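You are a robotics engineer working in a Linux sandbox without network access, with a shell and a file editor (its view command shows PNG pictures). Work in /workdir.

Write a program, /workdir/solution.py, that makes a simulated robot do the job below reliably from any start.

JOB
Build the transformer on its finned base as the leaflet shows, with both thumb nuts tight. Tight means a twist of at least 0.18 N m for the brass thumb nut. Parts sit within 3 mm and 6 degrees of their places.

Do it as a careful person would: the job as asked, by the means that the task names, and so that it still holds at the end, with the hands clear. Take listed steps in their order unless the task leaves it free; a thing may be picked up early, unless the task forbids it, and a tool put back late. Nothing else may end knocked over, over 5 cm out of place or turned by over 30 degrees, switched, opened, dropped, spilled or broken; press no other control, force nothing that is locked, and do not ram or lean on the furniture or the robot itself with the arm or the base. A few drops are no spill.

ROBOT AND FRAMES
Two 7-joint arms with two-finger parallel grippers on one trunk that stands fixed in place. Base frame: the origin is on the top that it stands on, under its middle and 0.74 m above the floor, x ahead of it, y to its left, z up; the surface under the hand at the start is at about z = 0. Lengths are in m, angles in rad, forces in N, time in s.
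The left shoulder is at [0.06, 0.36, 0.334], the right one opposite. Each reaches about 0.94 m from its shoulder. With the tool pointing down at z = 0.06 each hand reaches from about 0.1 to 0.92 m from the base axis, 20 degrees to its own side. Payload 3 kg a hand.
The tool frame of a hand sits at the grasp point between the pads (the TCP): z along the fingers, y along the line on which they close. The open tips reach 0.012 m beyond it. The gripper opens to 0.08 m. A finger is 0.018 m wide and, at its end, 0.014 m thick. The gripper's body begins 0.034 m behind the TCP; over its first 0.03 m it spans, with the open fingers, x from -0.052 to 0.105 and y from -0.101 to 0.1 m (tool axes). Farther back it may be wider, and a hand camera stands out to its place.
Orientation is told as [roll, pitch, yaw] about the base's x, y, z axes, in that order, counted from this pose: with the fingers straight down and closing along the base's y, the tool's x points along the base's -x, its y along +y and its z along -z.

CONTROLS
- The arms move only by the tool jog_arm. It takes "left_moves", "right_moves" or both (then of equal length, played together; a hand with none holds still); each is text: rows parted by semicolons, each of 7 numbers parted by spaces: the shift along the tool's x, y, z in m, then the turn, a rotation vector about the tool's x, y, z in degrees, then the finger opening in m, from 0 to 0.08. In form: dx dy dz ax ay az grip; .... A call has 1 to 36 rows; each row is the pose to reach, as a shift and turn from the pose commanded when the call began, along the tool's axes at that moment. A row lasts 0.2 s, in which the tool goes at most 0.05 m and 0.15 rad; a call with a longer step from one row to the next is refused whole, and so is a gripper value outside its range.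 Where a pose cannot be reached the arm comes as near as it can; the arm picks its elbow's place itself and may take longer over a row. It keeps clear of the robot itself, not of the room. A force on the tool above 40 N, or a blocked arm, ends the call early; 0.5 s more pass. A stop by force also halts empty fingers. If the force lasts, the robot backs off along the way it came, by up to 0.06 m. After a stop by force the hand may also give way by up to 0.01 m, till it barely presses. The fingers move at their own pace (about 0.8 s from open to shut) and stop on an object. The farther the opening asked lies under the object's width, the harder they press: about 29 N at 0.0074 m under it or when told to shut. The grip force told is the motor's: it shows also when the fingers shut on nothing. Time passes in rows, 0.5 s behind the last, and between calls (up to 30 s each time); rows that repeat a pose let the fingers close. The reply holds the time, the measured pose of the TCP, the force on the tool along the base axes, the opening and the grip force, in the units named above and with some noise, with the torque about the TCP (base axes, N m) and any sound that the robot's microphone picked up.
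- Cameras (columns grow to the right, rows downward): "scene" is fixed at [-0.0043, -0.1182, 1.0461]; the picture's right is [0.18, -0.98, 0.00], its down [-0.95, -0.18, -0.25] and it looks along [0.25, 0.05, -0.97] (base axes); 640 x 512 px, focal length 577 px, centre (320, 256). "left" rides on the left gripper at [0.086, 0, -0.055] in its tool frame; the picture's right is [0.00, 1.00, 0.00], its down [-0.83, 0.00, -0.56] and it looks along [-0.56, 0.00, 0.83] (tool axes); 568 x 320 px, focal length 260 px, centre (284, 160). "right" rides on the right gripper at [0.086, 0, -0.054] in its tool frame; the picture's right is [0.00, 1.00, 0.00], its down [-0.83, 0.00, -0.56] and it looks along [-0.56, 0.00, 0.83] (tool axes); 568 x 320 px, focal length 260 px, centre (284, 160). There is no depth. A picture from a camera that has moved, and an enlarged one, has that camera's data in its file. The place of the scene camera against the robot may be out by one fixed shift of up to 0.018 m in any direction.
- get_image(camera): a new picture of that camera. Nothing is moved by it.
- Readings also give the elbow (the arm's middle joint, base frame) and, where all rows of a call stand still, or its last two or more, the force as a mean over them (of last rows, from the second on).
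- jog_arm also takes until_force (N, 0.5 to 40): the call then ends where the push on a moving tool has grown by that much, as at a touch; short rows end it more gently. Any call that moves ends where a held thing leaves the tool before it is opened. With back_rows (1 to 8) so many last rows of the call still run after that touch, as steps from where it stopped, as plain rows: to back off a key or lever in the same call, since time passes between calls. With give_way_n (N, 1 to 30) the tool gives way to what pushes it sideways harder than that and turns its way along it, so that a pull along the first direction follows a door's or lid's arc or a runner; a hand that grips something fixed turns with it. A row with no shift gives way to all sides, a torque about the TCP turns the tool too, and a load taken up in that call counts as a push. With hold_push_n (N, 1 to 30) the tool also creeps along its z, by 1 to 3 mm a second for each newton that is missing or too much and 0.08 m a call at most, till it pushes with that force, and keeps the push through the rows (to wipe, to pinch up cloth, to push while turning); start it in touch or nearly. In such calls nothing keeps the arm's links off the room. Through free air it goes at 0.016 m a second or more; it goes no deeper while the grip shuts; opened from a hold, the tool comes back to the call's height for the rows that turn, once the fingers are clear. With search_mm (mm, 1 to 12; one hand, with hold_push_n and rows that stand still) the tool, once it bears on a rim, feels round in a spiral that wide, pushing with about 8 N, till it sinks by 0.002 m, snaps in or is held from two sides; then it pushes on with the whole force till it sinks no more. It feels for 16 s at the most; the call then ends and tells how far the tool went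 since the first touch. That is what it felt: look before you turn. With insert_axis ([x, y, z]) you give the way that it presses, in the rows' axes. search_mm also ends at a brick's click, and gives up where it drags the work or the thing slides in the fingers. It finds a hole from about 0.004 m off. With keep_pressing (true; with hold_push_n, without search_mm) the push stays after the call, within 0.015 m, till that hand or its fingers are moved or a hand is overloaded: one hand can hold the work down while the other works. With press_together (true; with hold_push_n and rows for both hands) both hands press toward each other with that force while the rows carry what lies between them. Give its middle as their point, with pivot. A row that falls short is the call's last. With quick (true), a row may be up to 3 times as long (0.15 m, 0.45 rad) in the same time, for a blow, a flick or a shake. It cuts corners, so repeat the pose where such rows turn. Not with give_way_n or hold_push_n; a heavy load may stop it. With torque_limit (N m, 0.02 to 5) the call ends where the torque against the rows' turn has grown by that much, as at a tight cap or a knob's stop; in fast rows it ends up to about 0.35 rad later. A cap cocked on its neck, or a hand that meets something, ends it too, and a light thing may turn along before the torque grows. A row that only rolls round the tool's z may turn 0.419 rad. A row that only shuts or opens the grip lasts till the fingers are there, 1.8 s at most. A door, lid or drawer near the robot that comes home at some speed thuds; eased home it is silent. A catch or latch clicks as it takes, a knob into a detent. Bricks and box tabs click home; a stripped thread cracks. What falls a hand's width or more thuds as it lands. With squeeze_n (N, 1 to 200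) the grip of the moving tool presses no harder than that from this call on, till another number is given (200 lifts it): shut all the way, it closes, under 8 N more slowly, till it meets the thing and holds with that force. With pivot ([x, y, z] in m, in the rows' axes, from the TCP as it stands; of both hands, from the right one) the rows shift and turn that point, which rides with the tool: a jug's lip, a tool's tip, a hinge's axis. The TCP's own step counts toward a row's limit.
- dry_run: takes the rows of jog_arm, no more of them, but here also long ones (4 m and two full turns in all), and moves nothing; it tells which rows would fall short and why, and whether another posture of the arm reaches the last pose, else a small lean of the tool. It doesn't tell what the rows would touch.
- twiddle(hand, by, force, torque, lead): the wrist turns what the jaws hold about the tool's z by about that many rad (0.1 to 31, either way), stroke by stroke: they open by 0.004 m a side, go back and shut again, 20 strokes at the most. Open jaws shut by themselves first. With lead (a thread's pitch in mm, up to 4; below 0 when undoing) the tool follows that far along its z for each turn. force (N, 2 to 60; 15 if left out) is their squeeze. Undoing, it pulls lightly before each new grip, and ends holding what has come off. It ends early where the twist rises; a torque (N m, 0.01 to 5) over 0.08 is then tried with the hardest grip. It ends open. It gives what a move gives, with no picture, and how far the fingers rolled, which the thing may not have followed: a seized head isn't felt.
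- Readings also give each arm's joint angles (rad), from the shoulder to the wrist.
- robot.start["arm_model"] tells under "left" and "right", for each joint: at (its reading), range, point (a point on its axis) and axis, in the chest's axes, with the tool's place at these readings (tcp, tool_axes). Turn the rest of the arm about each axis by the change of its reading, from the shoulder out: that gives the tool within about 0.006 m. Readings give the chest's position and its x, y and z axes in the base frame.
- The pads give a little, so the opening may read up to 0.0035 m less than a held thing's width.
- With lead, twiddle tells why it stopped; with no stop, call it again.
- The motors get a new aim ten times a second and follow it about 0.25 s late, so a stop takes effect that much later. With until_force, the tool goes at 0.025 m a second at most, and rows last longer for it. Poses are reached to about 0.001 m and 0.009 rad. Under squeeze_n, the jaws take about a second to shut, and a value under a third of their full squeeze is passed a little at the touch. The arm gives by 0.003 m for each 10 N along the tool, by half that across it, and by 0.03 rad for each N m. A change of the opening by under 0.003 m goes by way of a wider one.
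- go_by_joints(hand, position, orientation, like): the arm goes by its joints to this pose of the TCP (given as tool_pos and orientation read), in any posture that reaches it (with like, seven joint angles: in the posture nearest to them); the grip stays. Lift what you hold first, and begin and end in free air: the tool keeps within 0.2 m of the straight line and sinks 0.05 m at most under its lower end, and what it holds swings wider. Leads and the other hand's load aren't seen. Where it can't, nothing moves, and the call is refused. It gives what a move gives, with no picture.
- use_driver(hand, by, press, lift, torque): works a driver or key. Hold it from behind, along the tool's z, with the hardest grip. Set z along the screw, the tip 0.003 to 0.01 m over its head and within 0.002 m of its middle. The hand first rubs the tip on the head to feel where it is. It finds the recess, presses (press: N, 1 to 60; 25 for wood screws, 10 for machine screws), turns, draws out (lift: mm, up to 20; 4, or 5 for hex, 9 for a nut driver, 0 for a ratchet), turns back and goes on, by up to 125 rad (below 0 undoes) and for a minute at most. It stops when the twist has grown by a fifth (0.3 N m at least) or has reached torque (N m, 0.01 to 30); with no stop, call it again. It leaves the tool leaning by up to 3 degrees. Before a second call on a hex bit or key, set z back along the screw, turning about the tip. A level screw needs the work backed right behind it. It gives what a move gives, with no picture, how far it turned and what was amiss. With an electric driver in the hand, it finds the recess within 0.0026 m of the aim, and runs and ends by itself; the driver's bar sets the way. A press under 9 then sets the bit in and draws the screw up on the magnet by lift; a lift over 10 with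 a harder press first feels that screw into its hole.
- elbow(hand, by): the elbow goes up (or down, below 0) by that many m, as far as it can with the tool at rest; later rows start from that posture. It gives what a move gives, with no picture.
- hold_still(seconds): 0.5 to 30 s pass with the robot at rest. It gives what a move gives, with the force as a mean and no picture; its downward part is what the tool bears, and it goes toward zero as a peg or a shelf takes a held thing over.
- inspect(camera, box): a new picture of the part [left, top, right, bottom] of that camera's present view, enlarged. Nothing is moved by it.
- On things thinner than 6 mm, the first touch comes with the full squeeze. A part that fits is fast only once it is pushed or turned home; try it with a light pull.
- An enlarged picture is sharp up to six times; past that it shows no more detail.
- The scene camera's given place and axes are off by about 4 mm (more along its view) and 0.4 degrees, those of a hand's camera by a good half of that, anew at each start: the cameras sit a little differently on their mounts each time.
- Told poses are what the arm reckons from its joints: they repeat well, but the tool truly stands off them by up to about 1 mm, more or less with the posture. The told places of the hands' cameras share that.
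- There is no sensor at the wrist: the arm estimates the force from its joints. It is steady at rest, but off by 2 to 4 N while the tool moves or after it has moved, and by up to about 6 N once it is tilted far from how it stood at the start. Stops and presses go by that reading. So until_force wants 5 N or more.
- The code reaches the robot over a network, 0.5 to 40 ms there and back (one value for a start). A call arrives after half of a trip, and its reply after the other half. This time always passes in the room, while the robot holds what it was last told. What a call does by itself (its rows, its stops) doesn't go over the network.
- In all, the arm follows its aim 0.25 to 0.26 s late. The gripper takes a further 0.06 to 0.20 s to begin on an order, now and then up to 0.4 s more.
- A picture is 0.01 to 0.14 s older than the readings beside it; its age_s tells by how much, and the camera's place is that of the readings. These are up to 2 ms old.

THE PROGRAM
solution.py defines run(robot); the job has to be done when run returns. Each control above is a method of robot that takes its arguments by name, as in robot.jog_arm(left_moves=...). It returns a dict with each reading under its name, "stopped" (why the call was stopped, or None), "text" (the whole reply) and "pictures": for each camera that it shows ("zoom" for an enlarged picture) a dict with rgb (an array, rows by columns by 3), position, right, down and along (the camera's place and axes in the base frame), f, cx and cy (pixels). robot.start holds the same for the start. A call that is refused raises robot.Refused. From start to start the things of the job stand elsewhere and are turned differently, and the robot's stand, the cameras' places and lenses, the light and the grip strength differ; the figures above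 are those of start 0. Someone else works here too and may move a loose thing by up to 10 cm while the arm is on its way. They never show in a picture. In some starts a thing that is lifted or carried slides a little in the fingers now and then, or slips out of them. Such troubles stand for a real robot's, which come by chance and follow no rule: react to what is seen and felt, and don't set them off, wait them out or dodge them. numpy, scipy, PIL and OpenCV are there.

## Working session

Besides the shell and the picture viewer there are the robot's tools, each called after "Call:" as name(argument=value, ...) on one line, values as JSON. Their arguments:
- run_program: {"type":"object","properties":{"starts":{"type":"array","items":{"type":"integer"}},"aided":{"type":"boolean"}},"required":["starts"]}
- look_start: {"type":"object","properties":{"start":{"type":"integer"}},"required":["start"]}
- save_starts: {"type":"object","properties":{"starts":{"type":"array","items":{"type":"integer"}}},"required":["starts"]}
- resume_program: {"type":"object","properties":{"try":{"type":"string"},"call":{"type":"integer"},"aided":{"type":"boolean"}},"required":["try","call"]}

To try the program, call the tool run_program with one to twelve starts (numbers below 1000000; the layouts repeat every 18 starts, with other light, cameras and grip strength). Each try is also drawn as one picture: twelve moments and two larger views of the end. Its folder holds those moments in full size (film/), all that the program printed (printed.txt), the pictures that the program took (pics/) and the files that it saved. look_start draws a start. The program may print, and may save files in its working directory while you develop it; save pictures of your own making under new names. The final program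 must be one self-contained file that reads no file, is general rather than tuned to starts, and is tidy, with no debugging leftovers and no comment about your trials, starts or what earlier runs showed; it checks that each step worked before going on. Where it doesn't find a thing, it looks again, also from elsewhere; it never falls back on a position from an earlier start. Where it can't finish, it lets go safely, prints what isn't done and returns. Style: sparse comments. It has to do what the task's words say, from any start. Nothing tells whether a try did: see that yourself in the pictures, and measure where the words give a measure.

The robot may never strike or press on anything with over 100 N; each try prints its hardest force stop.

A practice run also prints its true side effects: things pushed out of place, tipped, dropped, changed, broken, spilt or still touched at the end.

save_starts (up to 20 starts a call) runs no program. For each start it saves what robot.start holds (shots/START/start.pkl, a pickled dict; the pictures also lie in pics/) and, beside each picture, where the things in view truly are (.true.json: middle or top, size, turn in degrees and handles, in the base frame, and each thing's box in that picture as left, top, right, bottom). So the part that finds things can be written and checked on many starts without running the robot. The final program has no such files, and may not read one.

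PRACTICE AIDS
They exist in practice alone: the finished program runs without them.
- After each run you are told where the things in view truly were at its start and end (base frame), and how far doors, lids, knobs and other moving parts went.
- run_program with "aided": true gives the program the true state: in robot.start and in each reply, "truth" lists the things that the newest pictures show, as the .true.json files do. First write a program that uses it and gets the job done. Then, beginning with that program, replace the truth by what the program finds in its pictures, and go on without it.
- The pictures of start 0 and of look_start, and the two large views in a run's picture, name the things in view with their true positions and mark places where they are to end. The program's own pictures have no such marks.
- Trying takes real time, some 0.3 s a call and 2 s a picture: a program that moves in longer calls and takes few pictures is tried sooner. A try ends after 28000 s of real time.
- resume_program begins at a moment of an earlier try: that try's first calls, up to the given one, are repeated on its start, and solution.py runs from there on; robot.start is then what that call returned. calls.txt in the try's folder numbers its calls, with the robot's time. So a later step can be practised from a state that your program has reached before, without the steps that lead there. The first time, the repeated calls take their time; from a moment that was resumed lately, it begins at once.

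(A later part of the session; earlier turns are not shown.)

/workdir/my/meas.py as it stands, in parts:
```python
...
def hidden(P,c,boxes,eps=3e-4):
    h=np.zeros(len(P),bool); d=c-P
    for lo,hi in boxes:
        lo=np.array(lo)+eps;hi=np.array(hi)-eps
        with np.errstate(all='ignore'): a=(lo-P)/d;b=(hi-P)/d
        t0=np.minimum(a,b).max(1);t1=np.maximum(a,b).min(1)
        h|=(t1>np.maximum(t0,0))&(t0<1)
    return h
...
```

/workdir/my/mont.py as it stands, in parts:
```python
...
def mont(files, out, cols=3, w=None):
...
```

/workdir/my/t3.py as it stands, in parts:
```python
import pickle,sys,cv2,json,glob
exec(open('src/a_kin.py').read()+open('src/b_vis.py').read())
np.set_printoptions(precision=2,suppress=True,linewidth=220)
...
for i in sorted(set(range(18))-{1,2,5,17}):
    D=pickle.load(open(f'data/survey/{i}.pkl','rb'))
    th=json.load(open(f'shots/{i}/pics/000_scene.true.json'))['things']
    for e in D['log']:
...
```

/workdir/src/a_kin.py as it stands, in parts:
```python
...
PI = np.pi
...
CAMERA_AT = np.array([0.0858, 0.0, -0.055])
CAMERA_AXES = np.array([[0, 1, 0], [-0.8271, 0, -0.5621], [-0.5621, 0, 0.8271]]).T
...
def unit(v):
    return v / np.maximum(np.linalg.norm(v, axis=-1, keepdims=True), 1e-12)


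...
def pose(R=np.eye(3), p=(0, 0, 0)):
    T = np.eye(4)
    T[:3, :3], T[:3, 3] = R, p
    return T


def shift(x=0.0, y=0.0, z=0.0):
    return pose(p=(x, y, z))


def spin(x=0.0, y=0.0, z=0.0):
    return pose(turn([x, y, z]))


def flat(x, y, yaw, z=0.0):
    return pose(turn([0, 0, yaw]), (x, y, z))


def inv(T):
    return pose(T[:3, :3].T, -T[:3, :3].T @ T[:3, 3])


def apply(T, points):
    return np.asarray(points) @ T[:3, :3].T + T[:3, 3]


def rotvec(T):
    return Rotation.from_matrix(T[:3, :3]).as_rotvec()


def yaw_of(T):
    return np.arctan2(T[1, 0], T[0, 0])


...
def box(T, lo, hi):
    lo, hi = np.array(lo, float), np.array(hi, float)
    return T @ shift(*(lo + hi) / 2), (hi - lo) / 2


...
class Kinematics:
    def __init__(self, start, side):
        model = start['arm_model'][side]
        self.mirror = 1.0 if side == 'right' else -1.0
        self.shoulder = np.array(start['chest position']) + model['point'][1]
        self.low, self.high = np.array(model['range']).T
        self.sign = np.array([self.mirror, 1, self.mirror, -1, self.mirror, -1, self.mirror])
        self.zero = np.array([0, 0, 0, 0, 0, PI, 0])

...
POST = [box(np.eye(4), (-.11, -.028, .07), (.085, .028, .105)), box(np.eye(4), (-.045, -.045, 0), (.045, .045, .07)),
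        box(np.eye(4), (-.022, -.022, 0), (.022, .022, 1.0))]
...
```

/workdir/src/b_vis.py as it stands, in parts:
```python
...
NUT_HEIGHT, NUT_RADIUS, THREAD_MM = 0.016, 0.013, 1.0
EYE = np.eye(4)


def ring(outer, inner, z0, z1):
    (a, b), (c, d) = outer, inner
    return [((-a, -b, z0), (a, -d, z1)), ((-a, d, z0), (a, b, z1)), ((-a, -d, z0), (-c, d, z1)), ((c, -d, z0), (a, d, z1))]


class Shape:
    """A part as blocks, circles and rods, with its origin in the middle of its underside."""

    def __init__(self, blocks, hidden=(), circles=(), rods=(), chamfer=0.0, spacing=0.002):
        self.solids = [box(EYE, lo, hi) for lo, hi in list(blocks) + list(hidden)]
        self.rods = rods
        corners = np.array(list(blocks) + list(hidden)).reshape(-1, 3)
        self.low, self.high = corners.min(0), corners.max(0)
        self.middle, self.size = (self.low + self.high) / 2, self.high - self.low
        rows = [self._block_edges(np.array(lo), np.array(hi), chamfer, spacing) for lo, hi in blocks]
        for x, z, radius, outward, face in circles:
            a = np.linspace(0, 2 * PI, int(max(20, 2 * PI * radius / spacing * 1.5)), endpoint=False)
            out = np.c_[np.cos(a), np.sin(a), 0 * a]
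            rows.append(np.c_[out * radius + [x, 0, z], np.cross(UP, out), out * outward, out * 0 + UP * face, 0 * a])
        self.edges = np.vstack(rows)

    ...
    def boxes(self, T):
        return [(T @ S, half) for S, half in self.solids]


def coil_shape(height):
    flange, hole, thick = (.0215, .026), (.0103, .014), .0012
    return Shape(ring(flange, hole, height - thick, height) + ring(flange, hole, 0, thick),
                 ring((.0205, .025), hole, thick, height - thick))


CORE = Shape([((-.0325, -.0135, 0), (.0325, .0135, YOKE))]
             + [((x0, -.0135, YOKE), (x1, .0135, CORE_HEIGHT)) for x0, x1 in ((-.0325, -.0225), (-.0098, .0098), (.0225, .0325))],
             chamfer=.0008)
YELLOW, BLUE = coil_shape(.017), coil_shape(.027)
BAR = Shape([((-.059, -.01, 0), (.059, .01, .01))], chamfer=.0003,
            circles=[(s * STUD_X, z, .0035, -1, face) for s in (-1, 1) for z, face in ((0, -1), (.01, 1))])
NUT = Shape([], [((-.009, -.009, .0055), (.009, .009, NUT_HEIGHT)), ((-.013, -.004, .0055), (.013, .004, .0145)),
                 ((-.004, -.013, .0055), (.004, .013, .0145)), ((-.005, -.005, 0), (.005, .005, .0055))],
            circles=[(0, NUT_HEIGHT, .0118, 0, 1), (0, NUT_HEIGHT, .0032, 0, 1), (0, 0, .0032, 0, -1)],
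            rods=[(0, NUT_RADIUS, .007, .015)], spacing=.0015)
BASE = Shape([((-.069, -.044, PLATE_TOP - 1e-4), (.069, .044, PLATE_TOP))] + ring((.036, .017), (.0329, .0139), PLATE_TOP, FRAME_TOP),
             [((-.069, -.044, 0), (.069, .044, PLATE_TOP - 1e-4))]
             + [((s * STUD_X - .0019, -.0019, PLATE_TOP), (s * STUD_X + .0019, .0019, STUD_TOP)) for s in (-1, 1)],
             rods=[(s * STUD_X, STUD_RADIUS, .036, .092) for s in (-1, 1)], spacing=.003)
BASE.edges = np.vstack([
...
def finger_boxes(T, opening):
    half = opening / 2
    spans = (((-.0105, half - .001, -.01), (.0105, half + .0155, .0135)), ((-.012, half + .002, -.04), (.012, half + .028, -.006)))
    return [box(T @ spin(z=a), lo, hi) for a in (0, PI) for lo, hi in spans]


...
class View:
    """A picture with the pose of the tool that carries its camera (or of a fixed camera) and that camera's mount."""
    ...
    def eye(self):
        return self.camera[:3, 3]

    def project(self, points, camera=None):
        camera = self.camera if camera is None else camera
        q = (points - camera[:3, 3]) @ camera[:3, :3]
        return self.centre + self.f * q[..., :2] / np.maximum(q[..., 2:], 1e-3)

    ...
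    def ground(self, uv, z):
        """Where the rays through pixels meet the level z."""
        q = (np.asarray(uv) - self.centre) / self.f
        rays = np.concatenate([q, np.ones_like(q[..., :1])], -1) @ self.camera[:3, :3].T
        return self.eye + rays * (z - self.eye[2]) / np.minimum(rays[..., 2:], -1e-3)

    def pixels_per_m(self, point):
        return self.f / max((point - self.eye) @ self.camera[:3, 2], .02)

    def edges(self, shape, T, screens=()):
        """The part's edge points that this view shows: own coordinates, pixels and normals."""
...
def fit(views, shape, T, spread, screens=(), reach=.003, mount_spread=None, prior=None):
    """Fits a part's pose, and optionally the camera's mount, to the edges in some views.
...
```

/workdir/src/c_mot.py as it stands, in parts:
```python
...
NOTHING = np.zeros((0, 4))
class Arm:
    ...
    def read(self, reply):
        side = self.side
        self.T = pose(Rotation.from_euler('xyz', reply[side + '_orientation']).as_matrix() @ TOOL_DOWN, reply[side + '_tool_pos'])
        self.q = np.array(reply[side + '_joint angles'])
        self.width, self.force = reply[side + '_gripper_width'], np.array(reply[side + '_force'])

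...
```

View /workdir/my/a.png

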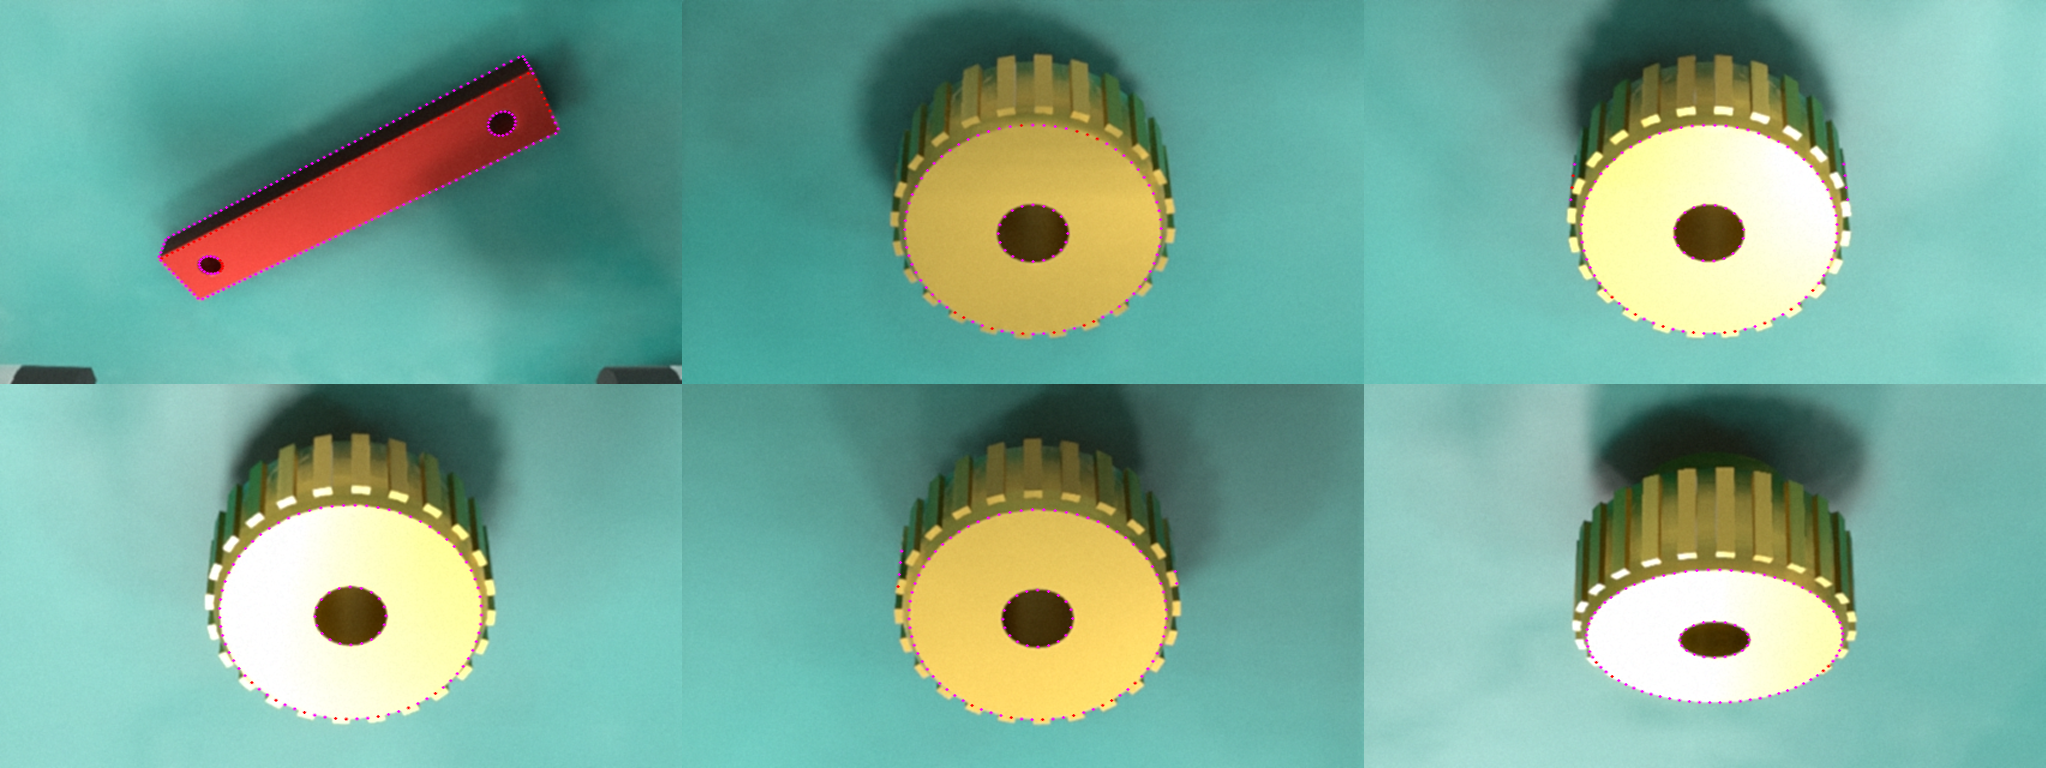

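```bash
cd /workdir; python3 - <<'EOF'
s=open('src/b_vis.py').read()
s=s.replace('''    def __init__(self, blocks, hidden=(), circles=(), rods=(), chamfer=0.0, spacing=0.002):
        self.solids = [box(EYE, lo, hi) for lo, hi in list(blocks) + list(hidden)]
        self.rods = rods
        corners = np.array(list(blocks) + list(hidden)).reshape(-1, 3)
        self.low, self.high = corners.min(0), corners.max(0)
        self.middle, self.size = (self.low + self.high) / 2, self.high - self.low
''','''    def __init__(self, blocks, hidden=(), circles=(), rods=(), chamfer=0.0, spacing=0.002,
                 name='', colour='any', rests=(), folds=2, reversible=False):
        self.name, self.colour, self.rods, self.round = name, colour, rods, folds > 2
        self.solids = [box(EYE, lo, hi) for lo, hi in list(blocks) + list(hidden)]
        corners = np.array(list(blocks) + list(hidden)).reshape(-1, 3)
        low, high = corners.min(0), corners.max(0)
        self.middle, self.size = (low + high) / 2, high - low
        self.corners = self.middle + SIGNS * self.size / 2
        centred = shift(*-self.middle)
        self.rests = [shift(z=np.abs(R[2, :3]) @ self.size / 2) @ R @ centred for R in (EYE, *rests)]
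        self.symmetries = [inv(centred) @ spin(z=2 * PI * k / folds) @ R @ centred
                           for R in (EYE, OVER)[:1 + reversible] for k in range(folds)]
''')
s=s.replace('''EYE = np.eye(4)
''','''EYE, OVER, ON_SIDE, ON_END = np.eye(4), spin(x=PI), spin(x=PI / 2), spin(y=PI / 2)
SIGNS = np.array([(x, y, z) for x in (-1, 1) for y in (-1, 1) for z in (-1, 1)])
''')
s=s.replace('''        return [(T @ S, half) for S, half in self.solids]

''','''        return [(T @ S, half) for S, half in self.solids]

    def hull(self, T):
        return T @ shift(*self.middle), self.size / 2

    def balls(self, T):
        counts = np.ceil(self.size / .018).astype(int)
        steps = self.size / counts
        centres = self.middle - self.size / 2 + (np.array(list(np.ndindex(*counts))) + .5) * steps
        return np.c_[apply(T, centres), np.full(len(centres), np.linalg.norm(steps) / 2.4)]

''')
s=s.replace('''def coil_shape(height):''','''def coil_shape(colour, height):''')
s=s.replace('''                 ring((.0205, .025), hole, thick, height - thick))''','''                 ring((.0205, .025), hole, thick, height - thick),
                 name=colour + ' coil', colour=colour, rests=(ON_SIDE, ON_END), reversible=True)''')
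s=s.replace('''             chamfer=.0008)
YELLOW, BLUE = coil_shape(.017), coil_shape(.027)
BAR = Shape([((-.059, -.01, 0), (.059, .01, .01))], chamfer=.0003,
''','''             chamfer=.0008, name='core', colour='grey', rests=(OVER, ON_SIDE, ON_END))
YELLOW, BLUE = coil_shape('yellow', .017), coil_shape('blue', .027)
BAR = Shape([((-.059, -.01, 0), (.059, .01, .01))], chamfer=.0008, name='clamp bar', colour='red', rests=(ON_SIDE,), reversible=True,
''')
s=s.replace('''            circles=[(0, NUT_HEIGHT, .0118, 0, 1), (0, NUT_HEIGHT, .0032, 0, 1), (0, 0, .0032, 0, -1)],
            rods=[(0, NUT_RADIUS, .007, .015)], spacing=.0015)''','''            circles=[(0, NUT_HEIGHT, .0118, 0, 1), (0, NUT_HEIGHT, .0032, 0, 1),
                     (0, .0055, .0118, 0, -1), (0, 0, .007, 0, -1), (0, 0, .0032, 0, -1)],
            rods=[(0, NUT_RADIUS, .007, .015)], spacing=.0015, name='nut', colour='brass', rests=(OVER, ON_SIDE), folds=12)''')
s=s.replace('''for s in (-1, 1)], spacing=.003)''','''for s in (-1, 1)], spacing=.003, name='base')''')
open('src/b_vis.py','w').write(s)
EOF
cat > src/d_find.py <<'EOF'


# ---------------------------------------------------------------- finding things on the table

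LEAFLET_WIDTH, LEAFLET_DEPTH, LEAFLET_HEIGHT, LEAFLET_SLOPE = 0.42, 0.193, 0.265, PI / 3


def leaflet_boxes(T):
    """The leaflet's frame has its origin in the middle of its front foot, and x pointing under it."""
    half, length = LEAFLET_WIDTH / 2, LEAFLET_HEIGHT / np.sin(LEAFLET_SLOPE)
    return [box(T @ spin(y=-LEAFLET_SLOPE), (0, -half, -.004), (length, half, 0)),
            box(T, (0, -half, 0), (LEAFLET_DEPTH, half, .003)),
            box(T, (.14, -half, 0), (LEAFLET_DEPTH, half, .24)), box(T, (.07, -half, 0), (.14, half, .12))]


def draw(mask, view, boxes, origin=0.0, scale=1.0):
    for T, half in boxes:
        uv = (view.project(apply(T, SIGNS * half)) - origin) * scale
        cv2.fillConvexPoly(mask, cv2.convexHull(np.clip(uv * 16, -1e6, 1e6).astype(np.int32)), 1, shift=4)
    return mask


def hidden_mask(view, boxes, balls):
    mask = draw(np.zeros(view.rgb.shape[:2], np.uint8), view, view.screens + list(boxes))
    for centre, radius in zip(*balls):
        if (centre - view.eye) @ view.camera[:3, 2] > radius + .02:
            across = unit(np.cross(centre - view.eye, view.camera[:3, 0]))
            a = np.linspace(0, 2 * PI, 16)[:, None]
            rim = centre + radius * (np.cos(a) * across + np.sin(a) * unit(np.cross(centre - view.eye, across)))
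            cv2.fillConvexPoly(mask, cv2.convexHull(np.clip(view.project(rim), -1e5, 1e5).astype(np.int32)), 1)
    return mask > 0


def colour_masks(view):
    """Which pixels differ from the teal table, and in what way."""
    red, green, blue = np.log(view.image + 8).transpose(2, 0, 1)
    teal, cool = green - red, blue - green
    table = (teal > .25) & (cool < .1)
    level, cast, light = (np.median(c[table]) for c in (teal, cool, green)) if table.mean() > .1 else (.6, -.06, 5.0)
    masks = {'blue': cool > cast + .17, 'red': teal < -.5}
    masks['any'] = (teal < .42 * level) | masks['blue'] | (cool < cast - .25)
    masks['yellow'] = (cool < cast - .22) & ~masks['red']
    plain = masks['any'] & (np.abs(cool - cast) < .17) & (teal > -.25)
    masks['grey'] = plain & (green < light + .1)
    masks['brass'] = masks['yellow'] | (plain & (green > light + .2))
    return masks


def find_leaflet(views):
    """Looks for a straight front foot of the leaflet's width, with table before it and beside it."""
    along = np.linspace(-1, 1, 22)[:, None] * [0, LEAFLET_WIDTH / 2 - .003, 0]
    slope = np.array([np.cos(LEAFLET_SLOPE), 0, np.sin(LEAFLET_SLOPE)])
    beside = [(0, s * (LEAFLET_WIDTH / 2 + d), 0) for s in (-1, 1) for d in (.005, .012, .025)]
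    points = np.vstack([along + .007 * slope, along + .03 * slope, along - [.005, 0, 0], along - [.02, 0, 0], beside])
    sign = np.r_[np.ones(44), -np.ones(50)]
    best, score = np.array([.5, .05, 0]), 0
    for span, step in (((.2, .42, .6), (.012, .03, .06)), ((.02, .04, .08), (.004, .008, .016)), ((.005, .01, .02), (.001, .002, .005))):
        grid = np.stack(np.meshgrid(*(b + np.arange(-s, s + d / 2, d) for b, s, d in zip(best, span, step))), -1).reshape(-1, 3)
        c, s = np.cos(grid[:, 2:]), np.sin(grid[:, 2:])
        world = np.stack([grid[:, :1] + c * points[:, 0] - s * points[:, 1], grid[:, 1:2] + s * points[:, 0] + c * points[:, 1],
                          0 * c + points[:, 2]], -1)
        votes = 0
        for view in views:
            paint = np.where(view.hidden, 0, 2 * view.colours['any'] - 1).astype(np.float32)
            votes = votes + cv2.remap(paint, view.project(world).astype(np.float32), None, cv2.INTER_LINEAR)
        scores = (np.tanh(votes) * sign).mean(1)
        best, score = grid[scores >= scores.max() - .002].mean(0), scores.max()
    return flat(*best) if score > .7 else None


def spots(view, shape):
    """Where blobs of the part's colour and of about its size lie on the table."""
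    mask = (view.colours[shape.colour] & ~view.hidden).astype(np.uint8)
    _, _, stats, centres = cv2.connectedComponentsWithStats(cv2.morphologyEx(mask, cv2.MORPH_OPEN, np.ones((2, 2))))
    found = []
    for area, centre in zip(stats[1:, 4], centres[1:]):
        point = view.ground(centre, min(shape.size[2], .03))
        ratio = area / view.pixels_per_m(point) ** 2 / (shape.size[0] * shape.size[1])
        if .2 < ratio < 5 and -.15 < point[0] < .75 and abs(point[1]) < .7:
            found.append((abs(np.log(ratio)), point))
    return [point for _, point in sorted(found, key=lambda f: f[0])]


def lying(T, height=.001):
    """How far a part that lies on the table may be from a guess, in its own axes."""
    upright = np.abs(T[2, :3]) > .7
    return np.r_[np.where(upright, height, .01), np.where(upright, .15, .003)]


def silhouettes(view, shape, rest, spot):
    """The poses near a spot whose outlines best cover the part's colour, with how well they do."""
    paint = np.where(view.colours[shape.colour], 1, np.where(view.colours['any'], .2, -1)) * ~view.hidden
    extent = np.linalg.norm(shape.size)
    scale = min(1.5, 44 / (extent * view.pixels_per_m(spot)))
    origin = view.project(spot)
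    paint = cv2.GaussianBlur(paint.astype(np.float32), (0, 0), .4 / scale)
    window = cv2.warpAffine(paint, np.c_[np.eye(2) * scale, 56 - origin * scale], (113, 113))
    found = []
    for yaw in [0] if shape.round and abs(rest[2, 2]) > .7 else np.arange(0, 2 * PI, PI / 24):
        mask = draw(np.zeros((81, 81), np.uint8), view, shape.boxes(flat(*spot[:2], yaw) @ rest), origin - 40 / scale, scale)
        _, cover, _, corner = cv2.minMaxLoc(cv2.matchTemplate(window, mask.astype(np.float32), cv2.TM_CCORR))
        x, y, _ = view.ground(origin + (np.array(corner) - 16) / scale, spot[2])
        found.append((cover, cover / max(mask.sum(), 1), flat(x, y, yaw) @ rest))
    return sorted(found, key=lambda f: -f[0])


def same_pose(shape, A, B, distance, angle):
    if np.linalg.norm(apply(A, shape.middle) - apply(B, shape.middle)) > distance:
        return False
    if shape.round:
        return A[:3, 2] @ B[:3, 2] > np.cos(angle)
    return min(np.linalg.norm(rotvec(inv(A) @ B @ S)) for S in shape.symmetries) < angle


def recognise(view, shape, spot, screens=()):
    """The pose in which the part best explains the picture round a spot, or None."""
    best, most = None, 0
    guesses = [silhouettes(view, shape, rest, spot) for rest in shape.rests]
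    widest = max(g[0][0] for g in guesses)
    for ranked in guesses:
        tried = []
        for cover, filled, T in ranked[:12]:
            if cover < .8 * widest or filled < .4 or len(tried) > 1 or any(same_pose(shape, T, other, .01, .5) for other in tried):
                continue
            tried.append(T)
            T, share, _ = fit([view], shape, T, lying(T), screens, reach=.004)
            merit = len(view.edges(shape, T, screens)[0]) ** .5 * (share - .45) * cover
            if merit > most and share > .6:
                best, most = T, merit
    return best
EOF
cat > my/t4.py <<'EOF'
import pickle,sys,cv2,json,glob,time
exec(''.join(open('src/'+f).read() for f in ('a_kin.py','b_vis.py','c_mot.py','d_find.py')))
sys.path.insert(0,'my'); from mont import mont
np.set_printoptions(precision=3,suppress=True,linewidth=220)
M0=pose(Rotation.from_matrix(CAMERA_AXES).as_matrix(),CAMERA_AT)
ims=[]
for i in map(int,sys.argv[1:]):
    D=pickle.load(open(f'data/survey/{i}.pkl','rb'))
    try: th=json.load(open(f'shots/{i}/pics/000_scene.true.json'))['things']
    except: th=[]
    V=[]; t=time.time()
    for e in D['log']:
        v=View(dict(rgb=e[1],f=e[2],cx=e[3][0]+.5,cy=e[3][1]+.5),e[4],M0,finger_boxes(e[4],.08))
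        B=[Kinematics(D['start'],s).balls(q,NOTHING) for s,q in ((e[0],e[5]),('left' if e[0]=='right' else 'right',e[6]))]
        v.balls=(np.vstack([b[0][0] for b in B]),np.r_[B[0][1],B[1][1]])
        v.hidden=hidden_mask(v,POST[:2],v.balls); v.colours=colour_masks(v); V.append(v)
    L=find_leaflet(V); out=''
    if L is not None:
        for x in th:
            if x['name']=='leaflet': out+='leaflet err %s %.1f'%(apply(L,(.0965,0,0))[:2]-x['centre'][:2],np.degrees(yaw_of(L))-90-x['yaw'])
    else: out='NO LEAFLET'
    for v in V:
        if L is not None: v.hidden|=draw(np.zeros(v.hidden.shape,np.uint8),v,leaflet_boxes(L))>0
        im=v.rgb[:,:,::-1].copy(); im[v.hidden]//=2
        for shape in (BASE,CORE,YELLOW,BLUE,BAR,NUT):
            for sp in spots(v,shape):
                T=recognise(v,shape,sp,POST)
                cv2.circle(im,tuple(v.project(sp).astype(int)),3,(0,0,255) if T is None else (0,255,0),-1)
                if T is not None:
                    for u in v.edges(shape,T)[1]: im[int(u[1]+.5),int(u[0]+.5)]=(255,0,255)
                    cv2.putText(im,shape.name[:4]+' %d'%round(T[2,2]),tuple(v.project(sp).astype(int)+[10,-10]),0,.45,(0,0,0),1)
        ims.append(im)
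    print(i,out,round(time.time()-t,1))
mont(ims,'my/a.png',3)
EOF
python3 my/t4.py 0 1 3 7 10 17
```

```text
0 leaflet err [ 0.    -0.004] 0.6 3.5
1 NO LEAFLET 4.9
3 leaflet err [-0.001 -0.01 ] 0.3 4.7
7 leaflet err [-0.001  0.002] 0.7 4.4
10 leaflet err [-0.002 -0.001] 0.3 4.1
17 NO LEAFLET 6.2
```

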